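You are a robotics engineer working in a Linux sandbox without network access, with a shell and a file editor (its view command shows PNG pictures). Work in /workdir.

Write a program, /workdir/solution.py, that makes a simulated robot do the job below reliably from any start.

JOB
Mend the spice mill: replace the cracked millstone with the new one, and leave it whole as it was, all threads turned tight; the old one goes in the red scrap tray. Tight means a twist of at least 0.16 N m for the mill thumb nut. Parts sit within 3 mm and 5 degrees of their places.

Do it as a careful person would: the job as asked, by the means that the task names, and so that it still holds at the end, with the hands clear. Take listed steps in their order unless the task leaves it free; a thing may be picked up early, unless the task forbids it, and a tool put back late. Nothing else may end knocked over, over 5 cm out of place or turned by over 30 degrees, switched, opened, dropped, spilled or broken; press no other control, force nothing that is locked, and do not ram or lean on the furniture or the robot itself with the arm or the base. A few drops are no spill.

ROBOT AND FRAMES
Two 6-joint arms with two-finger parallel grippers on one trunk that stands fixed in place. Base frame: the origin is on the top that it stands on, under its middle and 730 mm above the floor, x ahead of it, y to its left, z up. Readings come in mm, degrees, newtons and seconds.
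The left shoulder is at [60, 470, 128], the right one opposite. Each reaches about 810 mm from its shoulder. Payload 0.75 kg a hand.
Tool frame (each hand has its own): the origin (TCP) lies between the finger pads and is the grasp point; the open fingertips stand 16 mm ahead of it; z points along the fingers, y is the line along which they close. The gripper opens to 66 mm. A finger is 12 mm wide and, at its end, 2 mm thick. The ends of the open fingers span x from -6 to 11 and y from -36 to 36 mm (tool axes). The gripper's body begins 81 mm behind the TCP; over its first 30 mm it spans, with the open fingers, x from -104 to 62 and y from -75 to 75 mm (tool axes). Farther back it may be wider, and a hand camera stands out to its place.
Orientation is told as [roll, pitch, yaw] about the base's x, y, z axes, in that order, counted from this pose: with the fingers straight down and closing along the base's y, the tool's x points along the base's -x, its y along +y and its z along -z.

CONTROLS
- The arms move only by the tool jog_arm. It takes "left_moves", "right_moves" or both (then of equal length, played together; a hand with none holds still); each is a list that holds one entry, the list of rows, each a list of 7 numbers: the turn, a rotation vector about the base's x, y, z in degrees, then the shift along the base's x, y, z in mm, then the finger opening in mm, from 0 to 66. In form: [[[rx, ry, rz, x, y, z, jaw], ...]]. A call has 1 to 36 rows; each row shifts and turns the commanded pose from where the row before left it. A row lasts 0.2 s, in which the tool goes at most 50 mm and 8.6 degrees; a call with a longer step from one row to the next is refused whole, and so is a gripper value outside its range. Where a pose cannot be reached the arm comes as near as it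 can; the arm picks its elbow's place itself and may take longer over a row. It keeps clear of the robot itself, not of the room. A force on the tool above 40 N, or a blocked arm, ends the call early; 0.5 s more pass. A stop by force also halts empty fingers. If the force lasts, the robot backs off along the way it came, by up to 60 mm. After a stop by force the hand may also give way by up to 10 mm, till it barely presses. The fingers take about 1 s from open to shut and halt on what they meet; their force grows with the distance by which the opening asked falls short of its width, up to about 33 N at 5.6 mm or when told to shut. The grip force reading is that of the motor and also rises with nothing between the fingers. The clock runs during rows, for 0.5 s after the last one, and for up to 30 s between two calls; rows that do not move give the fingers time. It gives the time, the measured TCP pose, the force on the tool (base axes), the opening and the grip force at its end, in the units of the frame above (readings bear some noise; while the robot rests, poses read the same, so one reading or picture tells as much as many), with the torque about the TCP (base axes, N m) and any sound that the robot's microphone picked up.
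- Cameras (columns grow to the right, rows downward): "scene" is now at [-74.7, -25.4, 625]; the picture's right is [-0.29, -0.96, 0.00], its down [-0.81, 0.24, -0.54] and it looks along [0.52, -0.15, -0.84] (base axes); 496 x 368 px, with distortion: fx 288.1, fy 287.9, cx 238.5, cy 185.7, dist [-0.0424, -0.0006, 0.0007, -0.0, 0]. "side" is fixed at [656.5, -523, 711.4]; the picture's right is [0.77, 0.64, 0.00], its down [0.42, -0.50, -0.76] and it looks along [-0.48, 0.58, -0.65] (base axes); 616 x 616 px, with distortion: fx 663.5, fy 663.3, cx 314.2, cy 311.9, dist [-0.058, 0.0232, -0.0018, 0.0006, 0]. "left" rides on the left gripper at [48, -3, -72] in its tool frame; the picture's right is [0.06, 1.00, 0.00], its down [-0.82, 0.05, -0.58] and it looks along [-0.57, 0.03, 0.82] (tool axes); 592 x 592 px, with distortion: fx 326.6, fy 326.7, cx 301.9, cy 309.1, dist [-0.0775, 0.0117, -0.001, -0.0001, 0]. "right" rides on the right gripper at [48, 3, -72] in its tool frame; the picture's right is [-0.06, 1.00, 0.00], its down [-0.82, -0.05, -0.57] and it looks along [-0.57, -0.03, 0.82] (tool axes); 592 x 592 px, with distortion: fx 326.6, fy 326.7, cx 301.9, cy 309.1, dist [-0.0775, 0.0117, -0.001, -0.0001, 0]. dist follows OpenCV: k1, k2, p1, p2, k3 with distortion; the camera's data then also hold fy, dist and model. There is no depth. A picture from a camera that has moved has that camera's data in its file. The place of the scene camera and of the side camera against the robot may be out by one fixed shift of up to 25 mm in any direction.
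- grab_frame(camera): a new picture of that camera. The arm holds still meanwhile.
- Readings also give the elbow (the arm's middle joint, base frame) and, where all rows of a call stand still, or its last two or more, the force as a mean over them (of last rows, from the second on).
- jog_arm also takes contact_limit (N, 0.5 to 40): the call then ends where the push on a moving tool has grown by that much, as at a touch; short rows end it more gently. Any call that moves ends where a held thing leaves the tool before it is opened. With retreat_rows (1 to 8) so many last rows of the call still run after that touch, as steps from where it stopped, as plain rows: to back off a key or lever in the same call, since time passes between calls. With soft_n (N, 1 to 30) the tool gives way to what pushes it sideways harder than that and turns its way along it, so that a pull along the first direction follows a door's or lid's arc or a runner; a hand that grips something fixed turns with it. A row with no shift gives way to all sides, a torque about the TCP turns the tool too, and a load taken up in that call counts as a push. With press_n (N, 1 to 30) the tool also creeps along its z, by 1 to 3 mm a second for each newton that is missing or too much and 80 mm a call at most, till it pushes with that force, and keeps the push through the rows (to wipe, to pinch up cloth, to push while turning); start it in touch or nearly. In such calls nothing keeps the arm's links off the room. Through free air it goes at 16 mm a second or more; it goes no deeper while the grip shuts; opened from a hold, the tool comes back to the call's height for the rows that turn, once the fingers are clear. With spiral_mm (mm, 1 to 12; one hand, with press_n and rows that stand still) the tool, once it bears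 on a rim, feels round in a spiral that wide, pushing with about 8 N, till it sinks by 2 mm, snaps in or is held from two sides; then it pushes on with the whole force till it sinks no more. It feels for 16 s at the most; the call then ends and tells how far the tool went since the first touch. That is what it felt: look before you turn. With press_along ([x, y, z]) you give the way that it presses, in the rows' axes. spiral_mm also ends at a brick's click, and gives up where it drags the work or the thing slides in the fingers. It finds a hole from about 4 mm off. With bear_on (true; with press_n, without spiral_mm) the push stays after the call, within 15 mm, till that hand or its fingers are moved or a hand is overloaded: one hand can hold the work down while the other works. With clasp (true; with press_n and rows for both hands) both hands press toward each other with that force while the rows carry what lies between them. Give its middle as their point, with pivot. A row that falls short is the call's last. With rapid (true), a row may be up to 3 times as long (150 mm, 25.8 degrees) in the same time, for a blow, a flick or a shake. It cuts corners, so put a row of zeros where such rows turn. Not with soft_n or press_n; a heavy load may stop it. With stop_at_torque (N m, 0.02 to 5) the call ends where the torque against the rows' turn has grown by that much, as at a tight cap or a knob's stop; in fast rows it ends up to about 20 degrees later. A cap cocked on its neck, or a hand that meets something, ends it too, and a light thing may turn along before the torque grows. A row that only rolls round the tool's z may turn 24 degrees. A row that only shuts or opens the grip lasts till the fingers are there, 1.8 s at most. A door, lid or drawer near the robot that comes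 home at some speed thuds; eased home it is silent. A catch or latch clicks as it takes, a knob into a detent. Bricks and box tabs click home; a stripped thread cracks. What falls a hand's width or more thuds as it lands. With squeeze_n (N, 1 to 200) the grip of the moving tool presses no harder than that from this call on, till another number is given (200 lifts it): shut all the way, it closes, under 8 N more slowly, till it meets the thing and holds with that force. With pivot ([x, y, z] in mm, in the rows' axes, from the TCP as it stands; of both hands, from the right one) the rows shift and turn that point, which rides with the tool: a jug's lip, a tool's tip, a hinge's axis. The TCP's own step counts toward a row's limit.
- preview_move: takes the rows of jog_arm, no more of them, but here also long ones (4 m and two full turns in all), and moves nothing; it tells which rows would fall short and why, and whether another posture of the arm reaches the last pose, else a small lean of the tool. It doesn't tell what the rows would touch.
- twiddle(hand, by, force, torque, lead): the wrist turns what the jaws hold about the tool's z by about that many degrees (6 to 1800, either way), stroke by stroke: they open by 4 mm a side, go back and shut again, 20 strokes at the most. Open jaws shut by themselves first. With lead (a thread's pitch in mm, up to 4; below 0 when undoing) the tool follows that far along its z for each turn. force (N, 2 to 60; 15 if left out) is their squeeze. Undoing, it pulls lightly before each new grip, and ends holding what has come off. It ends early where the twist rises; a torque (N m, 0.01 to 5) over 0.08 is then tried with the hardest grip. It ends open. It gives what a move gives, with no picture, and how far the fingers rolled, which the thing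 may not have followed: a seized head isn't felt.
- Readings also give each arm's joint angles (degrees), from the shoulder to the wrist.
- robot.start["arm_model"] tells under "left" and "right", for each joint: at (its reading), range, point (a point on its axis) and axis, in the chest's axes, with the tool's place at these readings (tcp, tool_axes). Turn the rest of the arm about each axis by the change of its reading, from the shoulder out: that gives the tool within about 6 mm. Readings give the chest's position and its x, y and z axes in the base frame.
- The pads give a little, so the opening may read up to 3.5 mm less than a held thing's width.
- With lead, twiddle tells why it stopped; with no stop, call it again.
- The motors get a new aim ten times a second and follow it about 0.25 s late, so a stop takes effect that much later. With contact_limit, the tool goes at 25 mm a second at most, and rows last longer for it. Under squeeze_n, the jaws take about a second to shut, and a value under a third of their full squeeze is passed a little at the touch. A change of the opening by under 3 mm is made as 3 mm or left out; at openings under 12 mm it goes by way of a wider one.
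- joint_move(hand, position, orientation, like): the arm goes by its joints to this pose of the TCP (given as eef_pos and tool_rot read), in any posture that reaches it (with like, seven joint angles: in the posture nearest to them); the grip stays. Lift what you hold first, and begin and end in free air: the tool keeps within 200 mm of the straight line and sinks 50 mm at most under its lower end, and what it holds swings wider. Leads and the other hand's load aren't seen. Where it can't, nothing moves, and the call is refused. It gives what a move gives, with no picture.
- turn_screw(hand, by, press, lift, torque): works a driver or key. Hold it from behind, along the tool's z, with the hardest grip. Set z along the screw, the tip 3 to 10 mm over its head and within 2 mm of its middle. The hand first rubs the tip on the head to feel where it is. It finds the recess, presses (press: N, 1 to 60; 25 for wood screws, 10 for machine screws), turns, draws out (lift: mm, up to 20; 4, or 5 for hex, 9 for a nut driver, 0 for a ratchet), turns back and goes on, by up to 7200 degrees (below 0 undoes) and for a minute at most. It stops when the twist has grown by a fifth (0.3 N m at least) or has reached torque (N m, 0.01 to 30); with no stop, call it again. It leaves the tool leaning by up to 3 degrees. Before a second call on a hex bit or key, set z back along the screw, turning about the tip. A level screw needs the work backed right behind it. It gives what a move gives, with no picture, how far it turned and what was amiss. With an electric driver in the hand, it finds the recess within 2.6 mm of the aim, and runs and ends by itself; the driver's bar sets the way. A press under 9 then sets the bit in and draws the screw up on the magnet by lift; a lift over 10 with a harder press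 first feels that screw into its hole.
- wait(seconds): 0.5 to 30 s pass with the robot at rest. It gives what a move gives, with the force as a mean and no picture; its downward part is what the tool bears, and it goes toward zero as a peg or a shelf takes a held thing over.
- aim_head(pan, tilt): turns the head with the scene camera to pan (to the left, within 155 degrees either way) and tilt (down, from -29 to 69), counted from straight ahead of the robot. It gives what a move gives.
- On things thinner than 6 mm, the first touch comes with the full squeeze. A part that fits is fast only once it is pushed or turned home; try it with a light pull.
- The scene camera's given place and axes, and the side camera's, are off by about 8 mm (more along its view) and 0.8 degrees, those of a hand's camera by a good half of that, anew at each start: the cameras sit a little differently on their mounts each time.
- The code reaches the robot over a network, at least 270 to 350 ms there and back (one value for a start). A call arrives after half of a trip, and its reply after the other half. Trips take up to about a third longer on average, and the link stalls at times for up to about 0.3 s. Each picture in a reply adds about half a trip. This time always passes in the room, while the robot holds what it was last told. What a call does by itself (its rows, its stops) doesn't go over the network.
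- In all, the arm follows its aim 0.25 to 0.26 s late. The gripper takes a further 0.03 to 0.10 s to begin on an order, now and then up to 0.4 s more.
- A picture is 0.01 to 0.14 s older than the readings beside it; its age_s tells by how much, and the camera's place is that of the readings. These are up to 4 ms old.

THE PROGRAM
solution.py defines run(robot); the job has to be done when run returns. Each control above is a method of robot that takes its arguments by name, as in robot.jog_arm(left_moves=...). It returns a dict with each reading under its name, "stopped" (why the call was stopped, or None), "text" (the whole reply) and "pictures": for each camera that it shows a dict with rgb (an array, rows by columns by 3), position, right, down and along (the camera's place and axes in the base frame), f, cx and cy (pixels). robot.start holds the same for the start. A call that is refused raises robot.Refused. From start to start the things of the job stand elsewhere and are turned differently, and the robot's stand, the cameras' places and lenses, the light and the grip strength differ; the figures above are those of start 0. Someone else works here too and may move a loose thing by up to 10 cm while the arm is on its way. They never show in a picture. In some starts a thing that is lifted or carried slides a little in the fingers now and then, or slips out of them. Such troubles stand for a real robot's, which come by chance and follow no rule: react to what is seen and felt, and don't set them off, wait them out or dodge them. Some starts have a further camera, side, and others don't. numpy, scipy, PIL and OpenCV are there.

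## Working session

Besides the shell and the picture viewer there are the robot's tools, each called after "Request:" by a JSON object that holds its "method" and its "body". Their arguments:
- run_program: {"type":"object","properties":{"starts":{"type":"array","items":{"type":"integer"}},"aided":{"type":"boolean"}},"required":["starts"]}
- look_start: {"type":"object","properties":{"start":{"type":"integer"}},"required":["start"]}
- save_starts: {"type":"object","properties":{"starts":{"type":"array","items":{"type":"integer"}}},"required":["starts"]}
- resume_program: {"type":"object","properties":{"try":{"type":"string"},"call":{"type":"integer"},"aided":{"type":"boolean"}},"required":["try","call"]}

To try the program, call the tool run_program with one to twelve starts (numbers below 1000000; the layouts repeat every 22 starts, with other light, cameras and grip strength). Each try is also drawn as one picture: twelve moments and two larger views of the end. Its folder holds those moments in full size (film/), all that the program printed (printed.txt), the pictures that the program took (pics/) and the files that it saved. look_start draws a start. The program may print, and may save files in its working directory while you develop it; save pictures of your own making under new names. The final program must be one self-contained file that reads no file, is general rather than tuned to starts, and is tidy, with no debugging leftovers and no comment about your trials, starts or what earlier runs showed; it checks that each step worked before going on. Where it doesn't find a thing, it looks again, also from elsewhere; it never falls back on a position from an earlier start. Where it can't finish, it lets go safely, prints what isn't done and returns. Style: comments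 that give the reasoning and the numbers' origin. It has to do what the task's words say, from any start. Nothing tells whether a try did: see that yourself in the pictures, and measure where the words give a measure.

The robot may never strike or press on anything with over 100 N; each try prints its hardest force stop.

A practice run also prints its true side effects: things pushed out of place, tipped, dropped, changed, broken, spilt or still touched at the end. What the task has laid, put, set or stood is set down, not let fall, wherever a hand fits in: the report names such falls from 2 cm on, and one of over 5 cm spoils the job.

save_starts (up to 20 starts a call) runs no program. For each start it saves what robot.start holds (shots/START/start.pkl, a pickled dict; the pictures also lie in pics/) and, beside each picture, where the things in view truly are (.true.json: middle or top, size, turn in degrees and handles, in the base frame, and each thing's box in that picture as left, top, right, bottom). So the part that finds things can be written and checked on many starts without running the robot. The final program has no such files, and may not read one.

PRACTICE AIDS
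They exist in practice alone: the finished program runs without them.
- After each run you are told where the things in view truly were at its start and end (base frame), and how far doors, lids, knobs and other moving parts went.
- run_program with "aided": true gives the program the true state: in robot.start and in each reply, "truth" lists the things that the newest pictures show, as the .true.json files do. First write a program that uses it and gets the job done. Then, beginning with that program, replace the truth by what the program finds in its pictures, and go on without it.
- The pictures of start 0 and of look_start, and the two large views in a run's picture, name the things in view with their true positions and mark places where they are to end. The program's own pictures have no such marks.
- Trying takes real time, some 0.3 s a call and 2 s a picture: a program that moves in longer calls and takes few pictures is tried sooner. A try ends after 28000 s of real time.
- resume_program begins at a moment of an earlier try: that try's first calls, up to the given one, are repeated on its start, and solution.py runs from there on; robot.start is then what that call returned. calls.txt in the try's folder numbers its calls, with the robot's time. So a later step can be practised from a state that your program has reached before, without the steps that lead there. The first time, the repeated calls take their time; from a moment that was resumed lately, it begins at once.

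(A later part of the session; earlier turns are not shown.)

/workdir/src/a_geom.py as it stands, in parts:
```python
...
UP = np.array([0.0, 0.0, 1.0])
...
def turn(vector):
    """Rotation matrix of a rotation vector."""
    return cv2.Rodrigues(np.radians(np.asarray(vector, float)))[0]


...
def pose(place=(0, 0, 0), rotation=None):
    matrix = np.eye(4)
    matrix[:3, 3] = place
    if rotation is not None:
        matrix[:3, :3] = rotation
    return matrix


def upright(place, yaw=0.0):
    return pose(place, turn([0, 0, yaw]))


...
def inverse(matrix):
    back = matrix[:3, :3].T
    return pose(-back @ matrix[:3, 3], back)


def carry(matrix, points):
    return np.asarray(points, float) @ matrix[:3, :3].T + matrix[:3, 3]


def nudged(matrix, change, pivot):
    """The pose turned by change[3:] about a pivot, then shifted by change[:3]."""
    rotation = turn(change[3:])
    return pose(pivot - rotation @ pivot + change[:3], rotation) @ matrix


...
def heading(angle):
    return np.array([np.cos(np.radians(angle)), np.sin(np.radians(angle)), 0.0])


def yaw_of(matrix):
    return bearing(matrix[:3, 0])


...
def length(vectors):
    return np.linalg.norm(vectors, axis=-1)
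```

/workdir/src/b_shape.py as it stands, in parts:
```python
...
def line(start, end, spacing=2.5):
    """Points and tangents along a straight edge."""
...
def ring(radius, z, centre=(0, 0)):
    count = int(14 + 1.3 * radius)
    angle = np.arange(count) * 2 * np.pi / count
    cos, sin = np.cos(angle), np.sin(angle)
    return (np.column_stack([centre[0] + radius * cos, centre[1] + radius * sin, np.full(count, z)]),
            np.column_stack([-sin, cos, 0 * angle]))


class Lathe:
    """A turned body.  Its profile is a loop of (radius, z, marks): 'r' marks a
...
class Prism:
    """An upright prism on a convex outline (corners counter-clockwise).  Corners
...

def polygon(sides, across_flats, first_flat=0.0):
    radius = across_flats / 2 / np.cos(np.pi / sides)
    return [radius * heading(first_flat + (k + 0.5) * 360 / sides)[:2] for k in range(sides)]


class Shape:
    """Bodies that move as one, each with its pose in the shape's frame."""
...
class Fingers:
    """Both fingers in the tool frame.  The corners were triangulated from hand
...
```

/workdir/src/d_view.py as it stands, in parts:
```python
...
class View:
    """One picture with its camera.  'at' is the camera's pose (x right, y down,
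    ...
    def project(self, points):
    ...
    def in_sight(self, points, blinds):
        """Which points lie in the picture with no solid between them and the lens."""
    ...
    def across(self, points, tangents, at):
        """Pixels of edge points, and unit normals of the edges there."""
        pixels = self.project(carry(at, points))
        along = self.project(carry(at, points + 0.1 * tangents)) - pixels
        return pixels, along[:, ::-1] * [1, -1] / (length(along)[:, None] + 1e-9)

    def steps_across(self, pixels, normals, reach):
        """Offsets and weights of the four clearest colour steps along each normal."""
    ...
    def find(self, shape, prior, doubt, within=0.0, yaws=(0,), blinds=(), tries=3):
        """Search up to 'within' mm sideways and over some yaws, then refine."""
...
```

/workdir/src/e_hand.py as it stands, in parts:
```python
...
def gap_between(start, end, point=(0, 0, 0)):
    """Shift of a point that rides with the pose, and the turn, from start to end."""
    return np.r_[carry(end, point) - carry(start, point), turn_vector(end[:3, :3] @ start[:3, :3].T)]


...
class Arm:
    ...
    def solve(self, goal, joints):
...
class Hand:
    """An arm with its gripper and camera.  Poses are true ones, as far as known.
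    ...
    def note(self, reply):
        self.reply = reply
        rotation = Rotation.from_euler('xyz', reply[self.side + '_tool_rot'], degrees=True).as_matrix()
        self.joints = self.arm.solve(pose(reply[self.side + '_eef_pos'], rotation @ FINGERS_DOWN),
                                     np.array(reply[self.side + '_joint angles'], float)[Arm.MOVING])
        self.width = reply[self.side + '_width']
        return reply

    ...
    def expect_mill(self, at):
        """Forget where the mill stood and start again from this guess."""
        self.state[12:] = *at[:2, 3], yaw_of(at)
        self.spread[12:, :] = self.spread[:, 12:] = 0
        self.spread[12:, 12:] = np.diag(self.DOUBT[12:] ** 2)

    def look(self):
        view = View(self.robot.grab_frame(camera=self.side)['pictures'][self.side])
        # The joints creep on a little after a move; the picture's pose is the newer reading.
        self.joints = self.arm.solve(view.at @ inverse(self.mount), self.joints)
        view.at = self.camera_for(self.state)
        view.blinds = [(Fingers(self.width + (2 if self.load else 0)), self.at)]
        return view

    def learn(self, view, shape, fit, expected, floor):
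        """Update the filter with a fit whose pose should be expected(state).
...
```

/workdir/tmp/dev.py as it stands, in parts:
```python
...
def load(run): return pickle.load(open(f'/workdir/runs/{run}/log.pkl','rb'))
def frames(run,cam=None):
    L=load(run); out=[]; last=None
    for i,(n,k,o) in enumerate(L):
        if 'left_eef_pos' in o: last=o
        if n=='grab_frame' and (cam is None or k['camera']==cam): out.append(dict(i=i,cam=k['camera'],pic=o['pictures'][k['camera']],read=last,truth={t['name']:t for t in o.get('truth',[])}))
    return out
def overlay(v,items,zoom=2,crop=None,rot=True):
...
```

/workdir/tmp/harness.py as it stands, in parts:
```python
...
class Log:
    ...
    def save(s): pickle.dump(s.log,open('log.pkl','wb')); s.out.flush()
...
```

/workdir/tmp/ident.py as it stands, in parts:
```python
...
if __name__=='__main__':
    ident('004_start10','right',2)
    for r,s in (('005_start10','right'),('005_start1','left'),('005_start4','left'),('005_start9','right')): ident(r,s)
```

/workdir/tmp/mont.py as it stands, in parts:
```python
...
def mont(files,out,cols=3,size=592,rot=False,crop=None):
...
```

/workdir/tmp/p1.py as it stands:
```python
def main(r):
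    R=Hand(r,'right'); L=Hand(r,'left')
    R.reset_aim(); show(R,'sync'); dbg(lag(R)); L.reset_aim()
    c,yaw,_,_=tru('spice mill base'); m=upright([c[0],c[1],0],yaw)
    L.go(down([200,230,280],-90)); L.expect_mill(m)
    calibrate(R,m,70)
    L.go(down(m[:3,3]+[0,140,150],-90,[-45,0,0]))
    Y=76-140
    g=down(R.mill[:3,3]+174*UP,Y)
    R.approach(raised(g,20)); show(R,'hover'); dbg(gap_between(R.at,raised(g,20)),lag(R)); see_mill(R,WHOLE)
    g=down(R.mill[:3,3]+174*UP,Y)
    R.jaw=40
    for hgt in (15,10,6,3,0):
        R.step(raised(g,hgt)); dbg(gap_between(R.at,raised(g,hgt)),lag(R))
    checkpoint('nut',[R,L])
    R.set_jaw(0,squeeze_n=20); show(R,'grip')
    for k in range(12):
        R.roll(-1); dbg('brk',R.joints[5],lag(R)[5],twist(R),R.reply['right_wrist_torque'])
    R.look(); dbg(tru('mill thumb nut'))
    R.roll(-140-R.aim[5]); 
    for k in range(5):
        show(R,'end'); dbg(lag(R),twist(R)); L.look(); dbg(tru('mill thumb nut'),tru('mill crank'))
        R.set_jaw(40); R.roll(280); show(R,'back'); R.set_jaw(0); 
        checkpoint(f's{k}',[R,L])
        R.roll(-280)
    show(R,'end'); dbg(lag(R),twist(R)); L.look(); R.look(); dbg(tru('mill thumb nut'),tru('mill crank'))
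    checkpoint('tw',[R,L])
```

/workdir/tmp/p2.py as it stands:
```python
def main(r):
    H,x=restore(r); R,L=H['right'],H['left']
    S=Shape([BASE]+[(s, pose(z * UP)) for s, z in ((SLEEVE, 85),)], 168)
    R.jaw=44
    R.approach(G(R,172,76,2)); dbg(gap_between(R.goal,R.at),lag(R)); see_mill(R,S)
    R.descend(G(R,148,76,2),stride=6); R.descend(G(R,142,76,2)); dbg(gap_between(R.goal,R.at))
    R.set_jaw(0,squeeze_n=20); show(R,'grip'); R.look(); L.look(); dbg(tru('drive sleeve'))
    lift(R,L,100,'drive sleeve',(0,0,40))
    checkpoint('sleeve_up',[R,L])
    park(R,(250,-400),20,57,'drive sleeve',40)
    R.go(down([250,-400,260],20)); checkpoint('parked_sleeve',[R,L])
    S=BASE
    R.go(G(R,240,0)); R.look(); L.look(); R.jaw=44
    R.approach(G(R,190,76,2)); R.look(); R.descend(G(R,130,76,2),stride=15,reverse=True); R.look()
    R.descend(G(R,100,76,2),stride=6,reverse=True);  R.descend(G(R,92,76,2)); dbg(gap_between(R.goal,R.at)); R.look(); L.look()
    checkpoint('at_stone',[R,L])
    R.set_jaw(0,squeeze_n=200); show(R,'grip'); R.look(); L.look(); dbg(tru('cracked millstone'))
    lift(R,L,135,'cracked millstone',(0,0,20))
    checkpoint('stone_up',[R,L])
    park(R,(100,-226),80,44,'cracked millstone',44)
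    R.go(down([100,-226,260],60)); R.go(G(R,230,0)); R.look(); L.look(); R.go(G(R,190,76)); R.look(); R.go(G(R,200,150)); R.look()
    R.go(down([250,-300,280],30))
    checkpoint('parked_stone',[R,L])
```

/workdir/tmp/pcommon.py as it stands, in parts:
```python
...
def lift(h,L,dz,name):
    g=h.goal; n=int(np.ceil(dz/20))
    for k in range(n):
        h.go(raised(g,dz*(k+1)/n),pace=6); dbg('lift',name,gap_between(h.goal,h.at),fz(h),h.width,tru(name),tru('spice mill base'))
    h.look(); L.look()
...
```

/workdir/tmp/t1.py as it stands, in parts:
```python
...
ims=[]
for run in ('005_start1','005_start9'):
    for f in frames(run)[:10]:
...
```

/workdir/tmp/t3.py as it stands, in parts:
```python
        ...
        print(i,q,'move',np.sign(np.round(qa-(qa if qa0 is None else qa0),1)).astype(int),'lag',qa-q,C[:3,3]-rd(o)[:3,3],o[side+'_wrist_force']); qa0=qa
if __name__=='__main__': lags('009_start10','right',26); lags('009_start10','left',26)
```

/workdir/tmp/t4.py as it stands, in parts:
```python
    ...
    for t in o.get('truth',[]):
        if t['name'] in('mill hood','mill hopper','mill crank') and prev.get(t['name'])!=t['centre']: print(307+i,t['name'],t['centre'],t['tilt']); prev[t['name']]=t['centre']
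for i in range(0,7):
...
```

View /workdir/tmp/m.png

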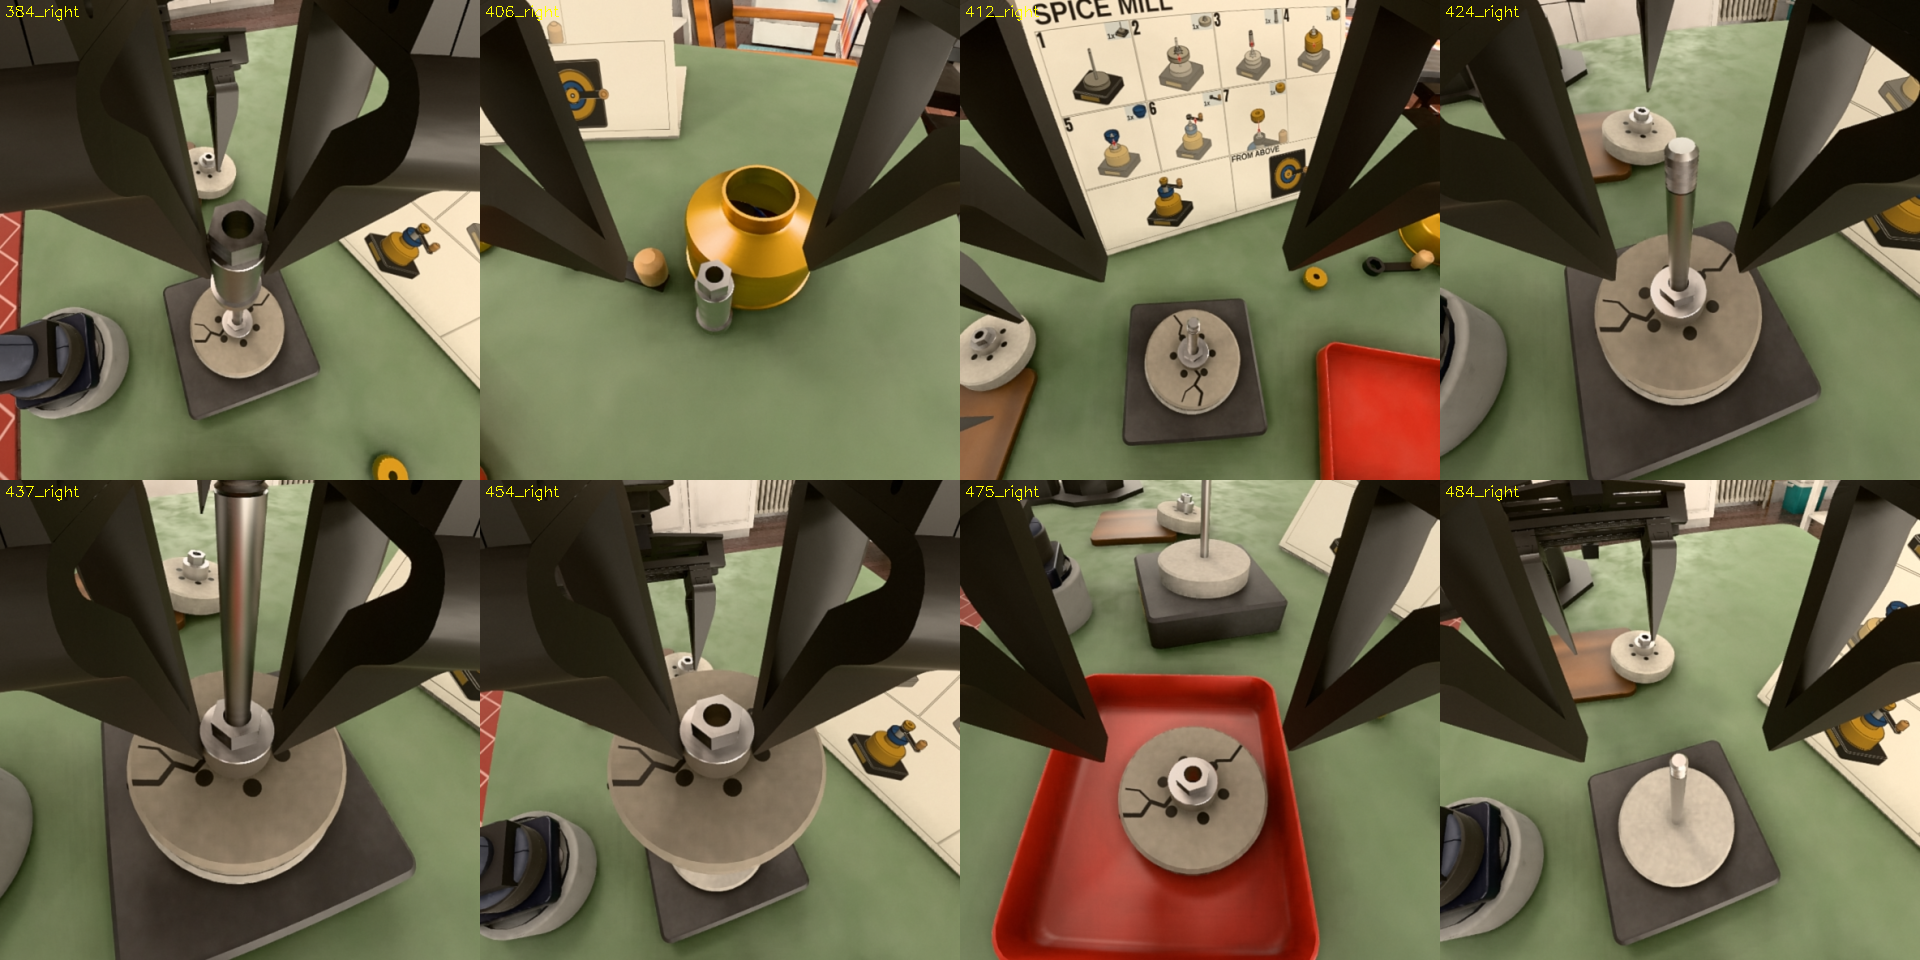

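View /workdir/tmp/m1.png

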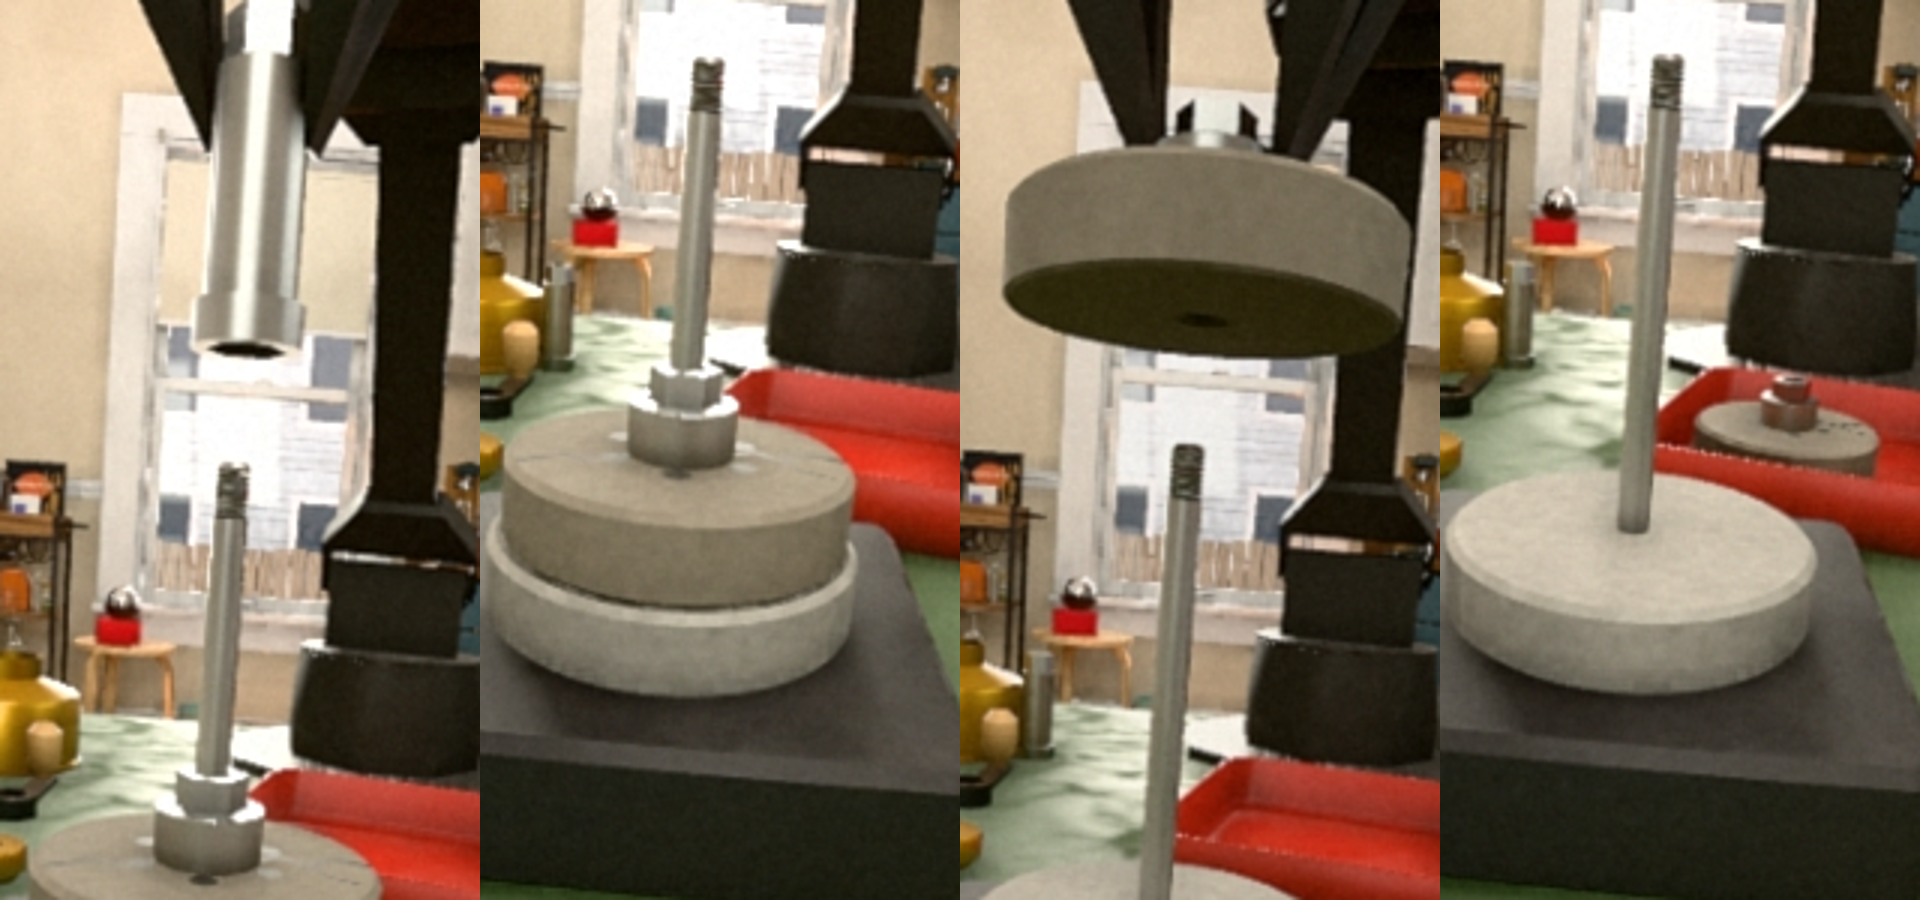

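```bash
cd /workdir/runs; python3 - <<'E'
from PIL import Image
import numpy as np
c=Image.new('RGB',(1920,1280))
for i,(f,b) in enumerate((('014_start10/pics/218_right',(150,70,430,350)),('014_start10/pics/239_right',(170,200,450,480)),('014_start10/pics/267_right',(170,195,410,435)),('014_start10/pics/312_right',(110,10,500,400)),('015_start10/pics/384_right',(215,235,375,395)),('015_start10/pics/454_right',(145,210,435,500)))):
    im=Image.open(f+'.png').rotate(180).crop(b).resize((640,640),Image.BICUBIC); im=Image.fromarray((255*(np.array(im)/255.)**.65).astype('uint8'))
    c.paste(im,(640*(i%3),640*(i//3)))
c.save('/workdir/tmp/m1.png')
E
```

```text
(no output)
```

View /workdir/tmp/m1.png

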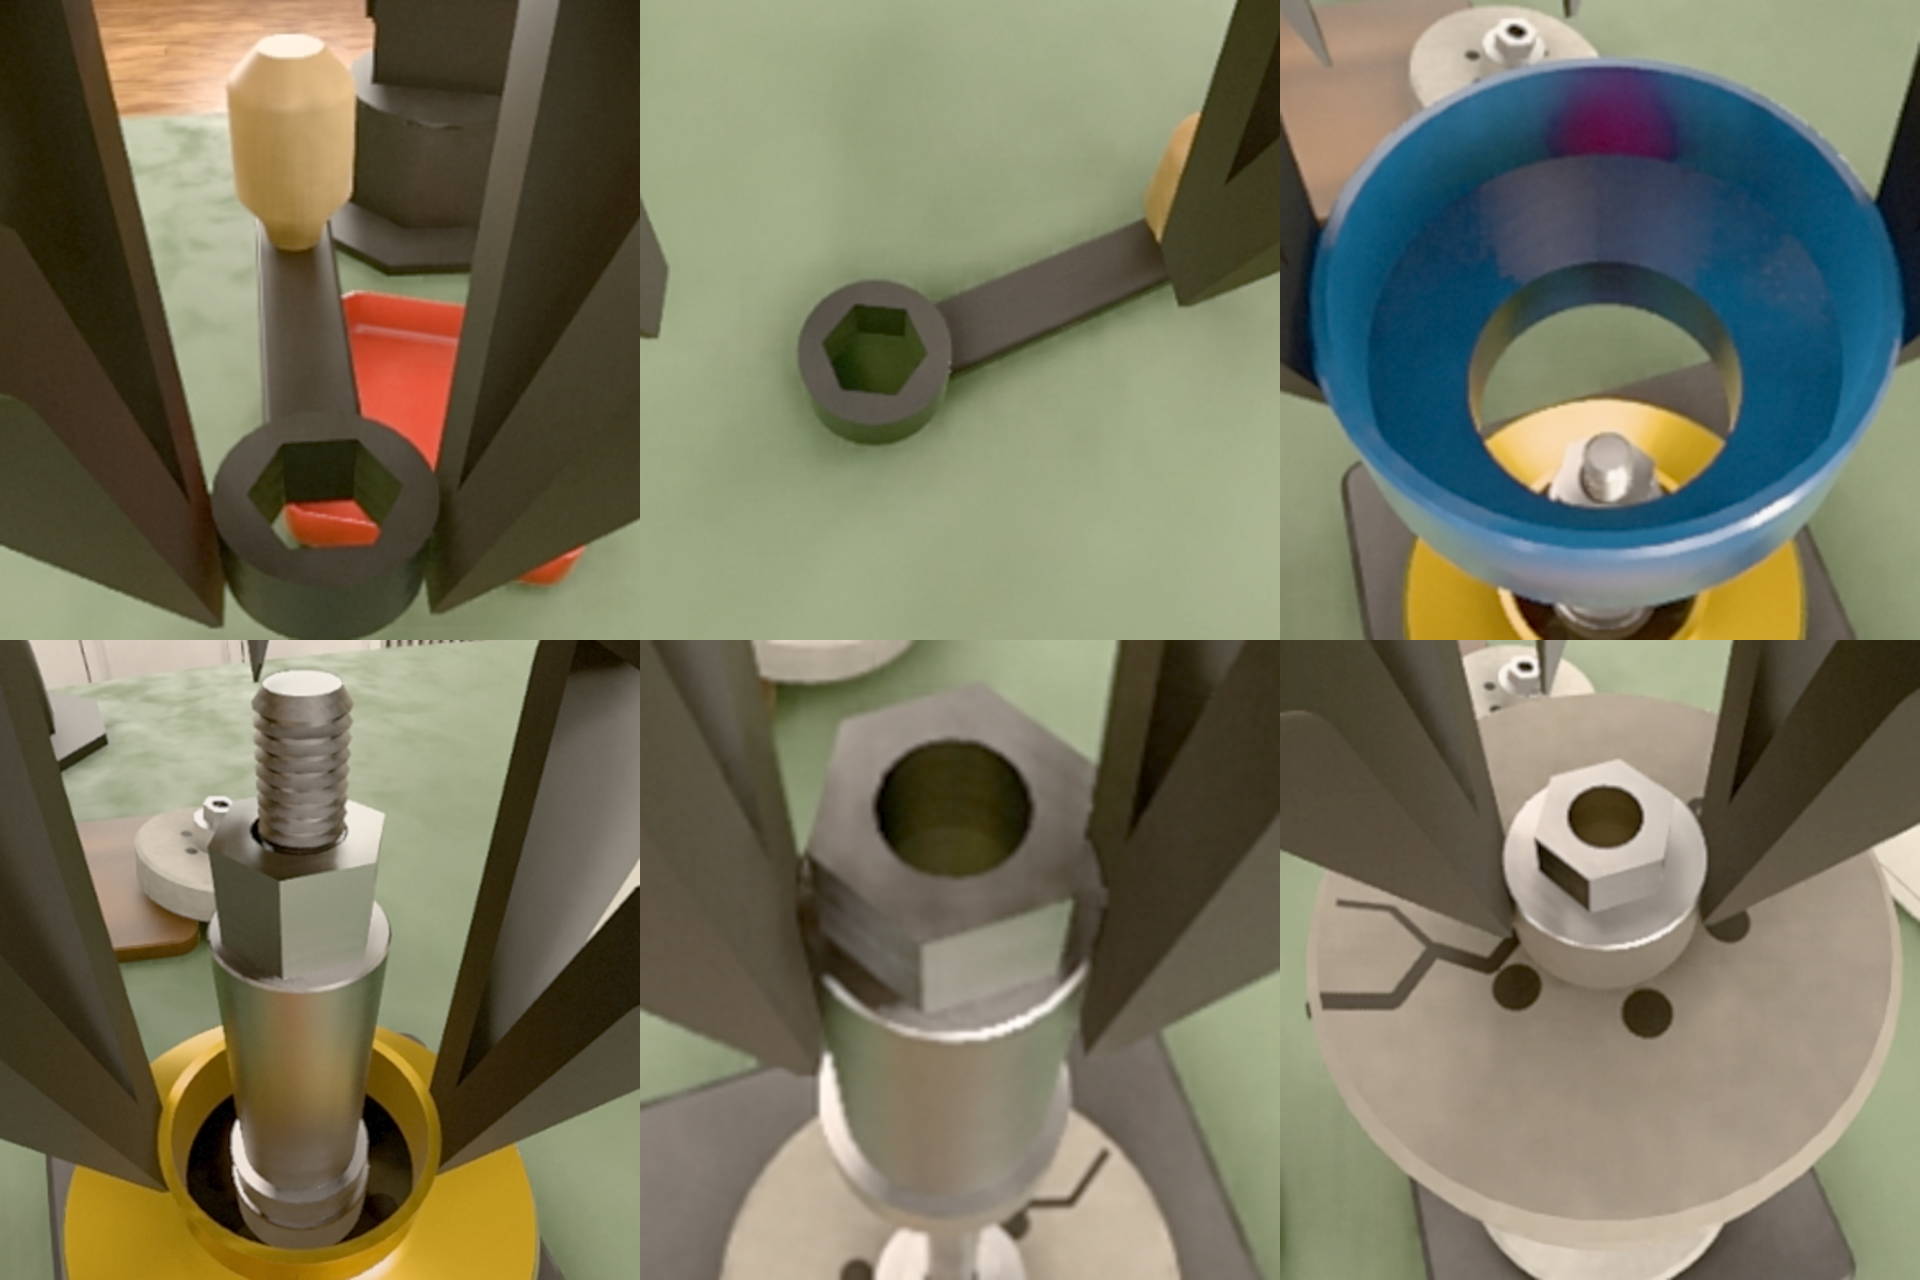

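```bash
cd /workdir; python3 - <<'E'
s=open('src/b_shape.py').read()
s=s.replace('''def polygon(''','''class Marks:
    """Edges with no body of their own: a hole's mouth, a printed spot."""

    def __init__(self, lines):
        self.lines = lines

    def solid(self, points):
        return np.zeros(points.shape[:-1], bool)

    def edges(self, eye):
        return self.lines


def polygon(''')
open('src/b_shape.py','w').write(s)
E
cat > tmp/ba.py <<'E'
from dev import *
import os
TH=dict(half=66,wall=30.3,thalf=63.5,top=34.2,bedr=43,bedw=50,bedtr=41,bedz=52,spr=4,spw=162,sptr=3.2,spz=163,
 st_r=42,st_w=18.5,st_tr=40,st_tz=20,st_cr=13,st_cz=33,st_af=15,st_h=41,st_b=4.5,st_hr=3.2,st_hc=20,st_ph=30,
 sl_fr=11.5,sl_fz=10,sl_r=10,sl_sz=55,sl_af=15,sl_h=66,sl_b=4.5,
 cr_r=13,cr_h=12,cr_af=16,cr_w=7,cr_az=9,cr_x=65,cr_kr=11,cr_k0=17,cr_k1=33,cr_tr=6,cr_tz=37,
 hd_fr=49.6,hd_fz=2.5,hd_r=47,hd_w=44.7,hd_nr=23.1,hd_nz=55,hd_h=68,hd_ir=20.5,hd_iz=56,
 hp_sr=19.5,hp_cr=23,hp_r=29,hp_w=18.6,hp_h=35.7,hp_ir=26.6,hp_iz=20,hp_br=16.5,hp_bz=10,
 nu_cr=11,nu_k=4,nu_r=14.9,nu_w=13.5,nu_tr=14.06,nu_h=15,nu_b=4.1,
 z_stone=52,z_sleeve=85,z_hood=34,z_hopper=92,z_crank=140,z_nut=153)
if os.path.exists('tmp/th.pkl'): TH.update(pickle.load(open('tmp/th.pkl','rb')))
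ANCH=dict(half=(66,.05),spz=(163,.4),st_r=(42,.3),st_h=(41,.4),sl_h=(66,.4),hd_h=(68,.4),hp_h=(36,.4),nu_h=(15,.3),z_stone=(52,.3),z_sleeve=(85,.3),z_hood=(34,.3),z_hopper=(92,.3),z_nut=(153,.3),cr_tz=(37,.4))
class P:
    def __init__(s,d): s.__dict__.update(d)
def build(name,d):
    p=P(d)
    if name=='base': return Shape([Prism(polygon(4,2*p.half),0,p.wall,(0,p.wall),trim=10,spacing=6),Prism(polygon(4,2*p.thalf),30,p.top,(p.top,),trim=10,spacing=6),
        Lathe([(0,34,''),(p.bedr,p.top,'rw'),(p.bedr,p.bedw,'r'),(p.bedtr,p.bedz,'r'),(p.spr,p.bedz,'w'),(p.spr,150,''),(p.spr,p.spw,''),(p.sptr,p.spz,'r'),(0,p.spz,'')])],163)
    if name=='stone': return Shape([Lathe([(p.st_b,0,''),(p.st_r,0,'rw'),(p.st_r,p.st_w,'r'),(p.st_tr,p.st_tz,'r'),(p.st_cr,p.st_tz,'rw'),(p.st_cr,p.st_cz,'r'),(p.st_b,p.st_cz,'')]),
        Prism(polygon(6,p.st_af),p.st_cz,p.st_h,(p.st_cz,p.st_h),spacing=1.5),Marks([ring(p.st_b,p.st_h)]+[ring(p.st_hr,p.st_tz,p.st_hc*heading(p.st_ph+60*k)) for k in range(6)])],41)
    if name=='sleeve': return Shape([Lathe([(p.sl_b,0,''),(p.sl_fr,0,'rw'),(p.sl_fr,p.sl_fz,'r'),(p.sl_r,p.sl_fz,'w'),(p.sl_r,p.sl_sz,'r'),(p.sl_b,p.sl_sz,'')]),
        Prism(polygon(6,p.sl_af),p.sl_sz,p.sl_h,(p.sl_sz,p.sl_h),spacing=1.5),Marks([ring(p.sl_b,p.sl_h)])],66)
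    if name=='crank': return Shape([Lathe([(9.3,0,''),(p.cr_r,0,'rw'),(p.cr_r,p.cr_h,'r'),(9.3,p.cr_h,'')]),Prism(polygon(6,p.cr_af),p.cr_h,p.cr_h,(p.cr_h,),trim=.3,spacing=1.5),
        Prism([(10,-p.cr_w),(72,-p.cr_w),(72,p.cr_w),(10,p.cr_w)],p.cr_az-5,p.cr_az,(),trim=5),Marks([line((14,s*p.cr_w,p.cr_az),(58,s*p.cr_w,p.cr_az)) for s in(1,-1)]),
        Lathe([(0,9,''),(6,9,''),(p.cr_kr,p.cr_k0,'w'),(p.cr_kr,p.cr_k1,'rw'),(p.cr_tr,p.cr_tz,'r'),(0,p.cr_tz,'')],(p.cr_x,0))],12)
    if name=='hood': return Shape([Lathe([(44,0,''),(p.hd_fr,0,''),(p.hd_fr,p.hd_fz,'r'),(p.hd_r,p.hd_fz,'w'),(p.hd_r,p.hd_w,'rw'),(p.hd_nr,p.hd_nz,'rw'),(p.hd_nr,p.hd_h,'r'),(p.hd_ir,p.hd_h,'r'),(p.hd_ir,p.hd_iz,'r'),(44,43,'')])],68)
    if name=='hopper': return Shape([Lathe([(p.hp_br,0,'r'),(p.hp_sr,0,'rw'),(p.hp_sr,10,''),(p.hp_cr,10,'w'),(p.hp_r,p.hp_w,'rw'),(p.hp_r,p.hp_h,'r'),(p.hp_ir,p.hp_h,'r'),(p.hp_ir,p.hp_iz,'r'),(p.hp_br,p.hp_bz,'r')])],36)
    if name=='nut': return Shape([Lathe([(p.nu_b,0,''),(p.nu_cr,0,'rw'),(p.nu_cr,p.nu_k,''),(p.nu_r,p.nu_k,'rw'),(p.nu_r,p.nu_w,''),(p.nu_tr,p.nu_h,'r'),(p.nu_b,p.nu_h,'r')])],15)
NAMES=dict(stone='cracked millstone',sleeve='drive sleeve',hood='mill hood',hopper='mill hopper',crank='mill crank',nut='mill thumb nut')
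PRE=dict(base=('half','wall','thalf','top','bed','sp'),stone=('st_',),sleeve=('sl_',),hood=('hd_',),hopper=('hp_',),crank=('cr_',),nut=('nu_',))
class Rb: pass
def gather():
    S={n:build(n,TH) for n in PRE}; out=[]
    for runs in (['008_start10'],['012_start10','013_start10','014_start10'],['015_start10'],['004_start10'],['005_start1'],['005_start9'],['005_start4']):
        st=runs[0].split('start')[1]; r=Rb(); r.start=pickle.load(open(f'shots/{st}/start.pkl','rb')); H={s:Hand(r,s) for s in('left','right')}; first={}
        for run in runs:
            for f in frames(run)[:(10 if run[:3]=='005' else 6 if run[:3]=='004' else 999)]:
                h=H[f['cam']]; T=f['truth']
                h.note(f['read']); r.grab_frame=lambda camera: {'pictures':{camera:f['pic']}}
                if 'spice mill base' in T: b=T['spice mill base']; M=upright(np.array(b['centre'])*[1,1,0],b['yaw'])
                if h.side not in first: h.expect_mill(M); h.spread[12:,12:]=np.eye(3)*.3; h.spread[0,0]=4; 
                v=h.look()
                if h.side=='right' and h.side not in first and st=='10': h.state[6:12]=[1,.93,1.8,0,-.37,.27]; h.spread[6:12,6:12]*=.01; v=h.look()
                on={}; free={}
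                for n,tn in NAMES.items():
                    if tn not in T: continue
                    t=T[tn]; c=np.array(t['centre'])-(np.array([31.5,0,0])@turn([0,0,t['yaw']]).T if n=='crank' else 0); c[2]-=(37 if n=='crank' else S[n].height)/2
                    at=upright(c,t['yaw'])
                    if length((c-M[:3,3])[:2])<3.5 and abs(c[2]-TH['z_'+n])<(3 if n=='crank' else 1.1): on[n]=upright([0,0,0],t['yaw']-yaw_of(M))
                    else: free[n]=at
                W=Shape([S['base']]+[(S[n],pose(TH['z_'+n]*UP)@on[n]) for n in on],163); bl=[(S[n],a) for n,a in free.items()]
                inst=[]; fit=v.find(W,h.mill,[15,15,10,4,4,4],30 if h.side not in first else 8,blinds=bl)
                if fit.support>.45 and fit.count>120 and length(v.at[:3,3]-M[:3,3])<380:
                    h.learn(v,W,fit,h.mill_for,[.3,.3,.5,.2,.2,.3]); first[h.side]=1; inst.append(('base',fit.at,on))
                for n,a in free.items():
                    if length(v.at[:3,3]-a[:3,3])>260: continue
                    g=v.find(S[n],a,[8,8,3,3,3,4],10,blinds=[(W,h.mill)])
                    if g.support>.45 and g.count>40: inst.append((n,g.at,{}))
                print(run,f['i'],f['cam'],round(fit.support,2),[i[0] for i in inst],list(on),flush=True)
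                if inst: out.append(dict(tag=(run,f['i']),pic=f['pic'],cam=v.at,fing=v.blinds,inst=[list(i) for i in inst],others=[(n,a) for n,a in free.items() if n not in [i[0] for i in inst]]))
    pickle.dump([{**o,'fing':(o['fing'][0][0].half*2,o['fing'][0][1])} for o in out],open('tmp/views.pkl','wb'))
if __name__=='__main__': gather()
E
time python3 tmp/ba.py > tmp/ba.out; cut -c1-70 tmp/ba.out | awk '{printf "%s:%s%s %s %s %s | ", substr($1,1,3),$2,substr($3,1,1),$4,$5,($6 ~ /\]/ && $5 !~ /\]/)?$6:""}'
```

```text
008:3r 0.71 ['base']  | 008:5r 0.69 ['base']  | 008:7r 0.7 ['base']  | 008:9r 0.7 ['base']  | 008:15r 0.66 ['base']  | 008:21r 0.6 ['base']  | 008:23l 0.45 []  | 008:25r 0.62 ['base']  | 008:26l 0.47 ['base']  | 008:28r 0.59 ['base', 'nut'] | 008:29l 0.48 ['base', 'nut'] | 012:6r 0.68 ['base']  | 012:13r 0.6 ['base']  | 012:14l 0.47 ['base']  | 012:29r 0.59 ['base']  | 012:37r 0.62 ['base']  | 012:45l 0.51 ['base', 'nut'] | 012:46r 0.71 ['base', 'nut'] | 012:52l 0.53 ['base', 'nut'] | 012:53r 0.69 ['base', 'nut'] | 012:59l 0.51 ['base', 'nut'] | 012:60r 0.76 ['base', 'nut'] | 012:66l 0.55 ['base']  | 012:67r 0.68 ['base', 'nut'] | 012:73l 0.52 ['base', 'nut'] | 012:74r 0.7 ['base', 'nut'] | 013:7l 0.49 ['base', 'nut'] | 013:8r 0.76 ['base', 'nut'] | 013:18l 0.51 ['base', 'nut'] | 013:19r 0.68 ['base', 'nut'] | 013:26l 0.49 ['base', 'nut'] | 013:27r 0.65 ['base', 'nut'] | 013:29l 0.47 ['base']  | 013:30r 0.57 ['base', 'nut'] | 014:2r 0.64 ['base', 'nut'] | 014:9r 0.0 ['nut']  | 014:19r 0.0 ['nut']  | 014:22r 0.0 ['nut']  | 014:24r 0.8 ['base', 'nut'] | 014:28r 0.6 ['base']  | 014:34r 0.56 ['base']  | 014:35l 0.52 ['base']  | 014:44r 0.55 ['base']  | 014:45l 0.48 ['base']  | 014:48r 0.79 ['base', 'crank'] | 014:49l 0.5 ['base', 'crank'] | 014:51r 0.77 ['base',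 'crank'] | 014:58r 0.0 ['crank']  | 014:66r 0.0 ['crank']  | 014:69r 0.0 ['crank']  | 014:71r 0.0 ['crank']  | 014:74r 0.72 ['base']  | 014:75l 0.5 ['base']  | 014:81r 0.76 ['base']  | 014:90r 0.57 ['base']  | 014:91l 0.52 ['base']  | 014:97r 0.68 ['base', 'hopper'] | 014:98l 0.52 ['base']  | 014:105r 0.0 ['hopper', 'crank'] | 014:115r 0.0 ['hopper']  | 014:118r 0.0 ['hopper', 'crank'] | 014:120r 0.0 ['hopper']  | 014:123r 0.56 ['base']  | 014:124l 0.51 ['base']  | 014:130r 0.59 ['base']  | 014:139r 0.55 ['base']  | 014:140l 0.49 ['base']  | 014:149r 0.26 ['hood']  | 014:150l 0.4 []  | 014:157r 0.0 ['hood', 'hopper'] | 014:166r 0.0 ['hood', 'hopper'] | 014:169r 0.0 ['hood', 'hopper'] | 014:171r 0.0 ['hood']  | 014:174r 0.71 ['base']  | 014:175l 0.4 []  | 014:177r 0.69 ['base']  | 015:6r 0.55 ['base']  | 015:14r 0.58 ['base']  | 015:15l 0.39 []  | 015:28r 0.68 ['base', 'sleeve'] | 015:29l 0.41 ['sleeve']  | 015:36r 0.0 ['sleeve', 'hood'] | 015:46r 0.0 ['sleeve', 'hood'] | 015:49r 0.0 ['sleeve',  | 015:51r 0.74 ['sleeve',  | 015:54r 0.74 ['base']  | 015:55l 0.45 ['base']  | 015:61r 0.67 ['base']  | 015:66r 0.6 ['base']  | 015:75r 0.62 ['base']  | 015:76l 0.69 ['base']  | 015:78r 0.62 ['base']  | 015:79l 0.66 ['base']  | 015:95r 0.79 ['stone']  | 015:96l 0.63 ['base', 'stone'] | 015:103r 0.61 ['base', 'stone'] | 015:112r 0.59 ['base', 'stone'] | 015:115r 0.59 ['base', 'stone'] | 015:117r 0.9 ['stone']  | 015:120r 0.66 ['base']  | 015:121l 0.61 ['base']  | 015:123r 0.62 ['base']  | 015:125r 0.69 ['base']  | 004:4l 0.48 ['base']  | 004:6l 0.39 []  | 004:8l 0.36 []  | 004:10l 0.35 []  | 004:15r 0.65 ['base']  | 004:21r 0.66 ['base']  | 005:6l 0.49 ['base']  | 005:8l 0.69 ['base']  | 005:10l 0.66 ['base']  | 005:12l 0.67 ['base']  | 005:14l 0.68 ['base']  | 005:17l 0.64 ['base']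  | 005:19l 0.77 ['base']  | 005:21l 0.61 ['base']  | 005:23l 0.66 ['base']  | 005:25l 0.69 ['base']  | 005:6r 0.66 ['base']  | 005:8r 0.64 ['base']  | 005:10r 0.73 ['base']  | 005:12r 0.74 ['base']  | 005:14r 0.64 ['base']  | 005:17r 0.68 ['base']  | 005:19r 0.74 ['base']  | 005:21r 0.76 ['base']  | 005:23r 0.69 ['base']  | 005:25r 0.77 ['base']  | 005:6l 0.67 ['base']  | 005:8l 0.69 ['base']  | 005:10l 0.66 ['base']  | 005:12l 0.74 ['base']  | 005:14l 0.67 ['base']  | 005:17l 0.67 ['base']  | 005:19l 0.76 ['base']  | 005:21l 0.65 ['base']  | 005:23l 0.65 ['base']  | 005:25l 0.7 ['base']  | 
real	1m53.228s
user	1m54.514s
sys	0m2.422s
```

```bash
cd /workdir; cat > tmp/ba2.py <<'E'
from ba import *
V=pickle.load(open('tmp/views.pkl','rb')); keys=list(TH); th=np.array([TH[k] for k in keys],float); th0=th.copy()
def alledges(S,eye): 
    e=S.edges(eye); return np.vstack([x[0] for x in e]),np.vstack([x[1] for x in e])
def bodies(o,d):
    if 'B' not in o:
        o['B']=[]
        for n,at,on in o['inst']:
            if n=='base':
                o['B'].append(['base',at,None]); o['B']+=[[m,at@pose(d['z_'+m]*UP)@on[m],yaw_of(on[m])] for m in on]
            else: o['B'].append([n,at,None])
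    return o['B']
def view(o):
    v=View(o['pic']); v.at=o['cam']; v.blinds=[(Fingers(o['fing'][0]+1),o['fing'][1])]; return v
if __name__=='__main__':
  for it,reach in enumerate([float(a) for a in sys.argv[1:]]):
    d=dict(zip(keys,th)); S={n:build(n,d) for n in PRE}; K=len(keys)
    SP={n:[(keys.index(k),build(n,{**d,k:d[k]+.004})) for k in keys if k.startswith(PRE[n])] for n in PRE}
    A=np.eye(K)/3**2; b=(th0-th)/3**2; back=[]; sup={n:[] for n in PRE}
    for k,(val,sd) in ANCH.items(): i=keys.index(k); A[i,i]+=9/sd**2; b[i]+=9*(val-th[i])/sd**2
    for o in V:
        v=view(o); B=bodies(o,d); N=K+6*len(B); Hh=np.zeros((N,N)); g=np.zeros(N)
        for j,(n,at,tied) in enumerate(B):
            sl=slice(K+6*j,K+6*j+6); eye=carry(inverse(at),v.at[:3,3]); Pn,Tn=alledges(S[n],eye)
            seen=v.in_sight(carry(at,Pn),[(S[m],a) for m,a,_ in B]+[(S[m],a) for m,a in o['others']]+v.blinds)
            Hh[sl,sl]+=np.diag(1/np.array([5,5,5,3,3,3.])**2)
            if tied is not None:
                M=B[0][1]; sd=np.array([.4,.4,.1,.4,.4,3]) if n not in('crank',) else np.array([.6,.6,.5,4,4,3]); zi=keys.index('z_'+n)
                want=M@upright(d['z_'+n]*UP,tied); r=gap_between(at,want); J=np.zeros((6,N)); J[:,sl]=np.eye(6); J[:,K:K+6]=-np.eye(6)
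                for a in range(3): J[:3,K+3+a]=-np.cross(np.radians(np.eye(3)[a]),want[:3,3]-M[:3,3])
                J[:3,zi]=-M[:3,2]; J/=sd[:,None]; Hh+=J.T@J; g+=J.T@(r/sd)
            if seen.sum()<5: continue
            px,nm=v.across(Pn[seen],Tn[seen],at); off,w=v.steps_across(px,nm,reach); bel=w*np.exp(-.5*(off/(.45*reach))**2); c=bel.argmax(1); rr=np.arange(len(c)); gap=off[rr,c]; bel=bel[rr,c]
            sup[n]+=list((abs(gap)<.7)&(bel>.15)); W=carry(at,Pn[seen]); J=np.zeros((len(W),N))
            mv=[np.broadcast_to(a,W.shape) for a in np.eye(3)]+[np.cross(np.radians(a),W-at[:3,3]) for a in np.eye(3)]
            J[:,sl]=np.column_stack([((v.project(W+.02*m)-px)*nm).sum(1)/.02 for m in mv])
            for i,Sp in SP[n]:
                P2=alledges(Sp,eye)[0]
                if len(P2)==len(Pn): J[:,i]=((v.project(carry(at,P2[seen]))-px)*nm).sum(1)/.004
            Jw=J.T*bel/1.**2; Hh+=Jw@J; g+=Jw@gap
        Ci=np.linalg.inv(Hh[K:,K:]); A+=Hh[:K,:K]-Hh[:K,K:]@Ci@Hh[K:,:K]; b+=g[:K]-Hh[:K,K:]@Ci@g[K:]; back.append((Ci@g[K:],Ci@Hh[K:,:K]))
    dth=np.linalg.solve(A,b)*1.3; th=th+dth
    for o,(u,Mx) in zip(V,back):
        x=u-Mx@dth
        for j,bd in enumerate(o['B']): bd[1]=nudged(bd[1],x[6*j:6*j+6],bd[1][:3,3].copy())
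    print(it,reach,abs(dth).max().round(2),{n:round(float(np.mean(s)),2) for n,s in sup.items()},flush=True)
  sd=np.sqrt(np.diag(np.linalg.inv(A))); print(' '.join(f'{k}={x:.2f}'+('?' if s>.1 else '') for k,x,s in zip(keys,th,sd)))
  pickle.dump(dict(zip(keys,th)),open('tmp/th.pkl','wb')); pickle.dump(V,open('tmp/views.pkl','wb'))
E
time python3 tmp/ba2.py 6 5 4 4 3 3 2.5 2 2
cat > tmp/ba3.py <<'E'
from ba2 import *
d=dict(zip(keys,th)); S={n:build(n,d) for n in PRE}; ims=[]
for a in sys.argv[1:]:
    r,i=a.split(':'); o=[o for o in V if o['tag'][0].startswith(r) and o['tag'][1]==int(i)][0]; v=view(o); B=bodies(o,d)
    ims.append(overlay(v,[(S[n],at,[(S[m],x) for m,x,_ in B]) for n,at,_ in B],crop=5,zoom=3))
mont(ims,'tmp/m.png',3,640)
E
python3 tmp/ba3.py 012:6 014:51 014:97 014:130 015:95 015:28
```

```text
0 6.0 2.49 {'base': 0.57, 'stone': 0.47, 'sleeve': 0.47, 'hood': 0.42, 'hopper': 0.62, 'crank': 0.35, 'nut': 0.64}
1 5.0 1.08 {'base': 0.6, 'stone': 0.51, 'sleeve': 0.61, 'hood': 0.54, 'hopper': 0.69, 'crank': 0.47, 'nut': 0.68}
2 4.0 0.39 {'base': 0.64, 'stone': 0.49, 'sleeve': 0.64, 'hood': 0.59, 'hopper': 0.71, 'crank': 0.53, 'nut': 0.69}
3 4.0 0.44 {'base': 0.67, 'stone': 0.55, 'sleeve': 0.66, 'hood': 0.61, 'hopper': 0.71, 'crank': 0.58, 'nut': 0.7}
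4 3.0 0.43 {'base': 0.68, 'stone': 0.55, 'sleeve': 0.67, 'hood': 0.62, 'hopper': 0.71, 'crank': 0.61, 'nut': 0.7}
5 3.0 0.41 {'base': 0.7, 'stone': 0.56, 'sleeve': 0.67, 'hood': 0.63, 'hopper': 0.71, 'crank': 0.64, 'nut': 0.71}
6 2.5 0.14 {'base': 0.71, 'stone': 0.57, 'sleeve': 0.68, 'hood': 0.63, 'hopper': 0.72, 'crank': 0.65, 'nut': 0.72}
7 2.0 0.2 {'base': 0.72, 'stone': 0.57, 'sleeve': 0.68, 'hood': 0.64, 'hopper': 0.71, 'crank': 0.67, 'nut': 0.73}
8 2.0 0.14 {'base': 0.72, 'stone': 0.58, 'sleeve': 0.68, 'hood': 0.64, 'hopper': 0.71, 'crank': 0.68, 'nut': 0.74}
half=66.01 wall=30.24 thalf=63.15 top=34.23 bedr=43.29 bedw=49.18 bedtr=43.30 bedz=52.55 spr=3.90 spw=162.00? sptr=2.96 spz=162.94 st_r=42.01 st_w=17.85 st_tr=39.97 st_tz=20.33 st_cr=12.89 st_cz=32.94 st_af=14.99 st_h=41.09 st_b=4.37 st_hr=3.60 st_hc=19.73 st_ph=31.24? sl_fr=12.33 sl_fz=8.95? sl_r=10.05 sl_sz=54.37 sl_af=15.15 sl_h=65.83 sl_b=4.50 cr_r=13.06 cr_h=12.03 cr_af=15.58 cr_w=6.67 cr_az=4.43? cr_x=65.91? cr_kr=10.04 cr_k0=17.00? cr_k1=31.59? cr_tr=5.12 cr_tz=37.16 hd_fr=49.46 hd_fz=2.66? hd_r=46.44 hd_w=44.99 hd_nr=23.18 hd_nz=54.72? hd_h=67.71 hd_ir=21.00 hd_iz=53.76? hp_sr=18.69? hp_cr=24.34? hp_r=28.63 hp_w=18.55 hp_h=36.25 hp_ir=26.48 hp_iz=20.64 hp_br=16.26 hp_bz=11.45 nu_cr=11.13 nu_k=4.82 nu_r=14.87 nu_w=13.50? nu_tr=14.09 nu_h=14.83 nu_b=4.23 z_stone=51.98 z_sleeve=84.99 z_hood=33.82 z_hopper=92.11 z_crank=140.19? z_nut=152.96
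real	2m10.338s
user	4m17.315s
sys	0m1.108s
```

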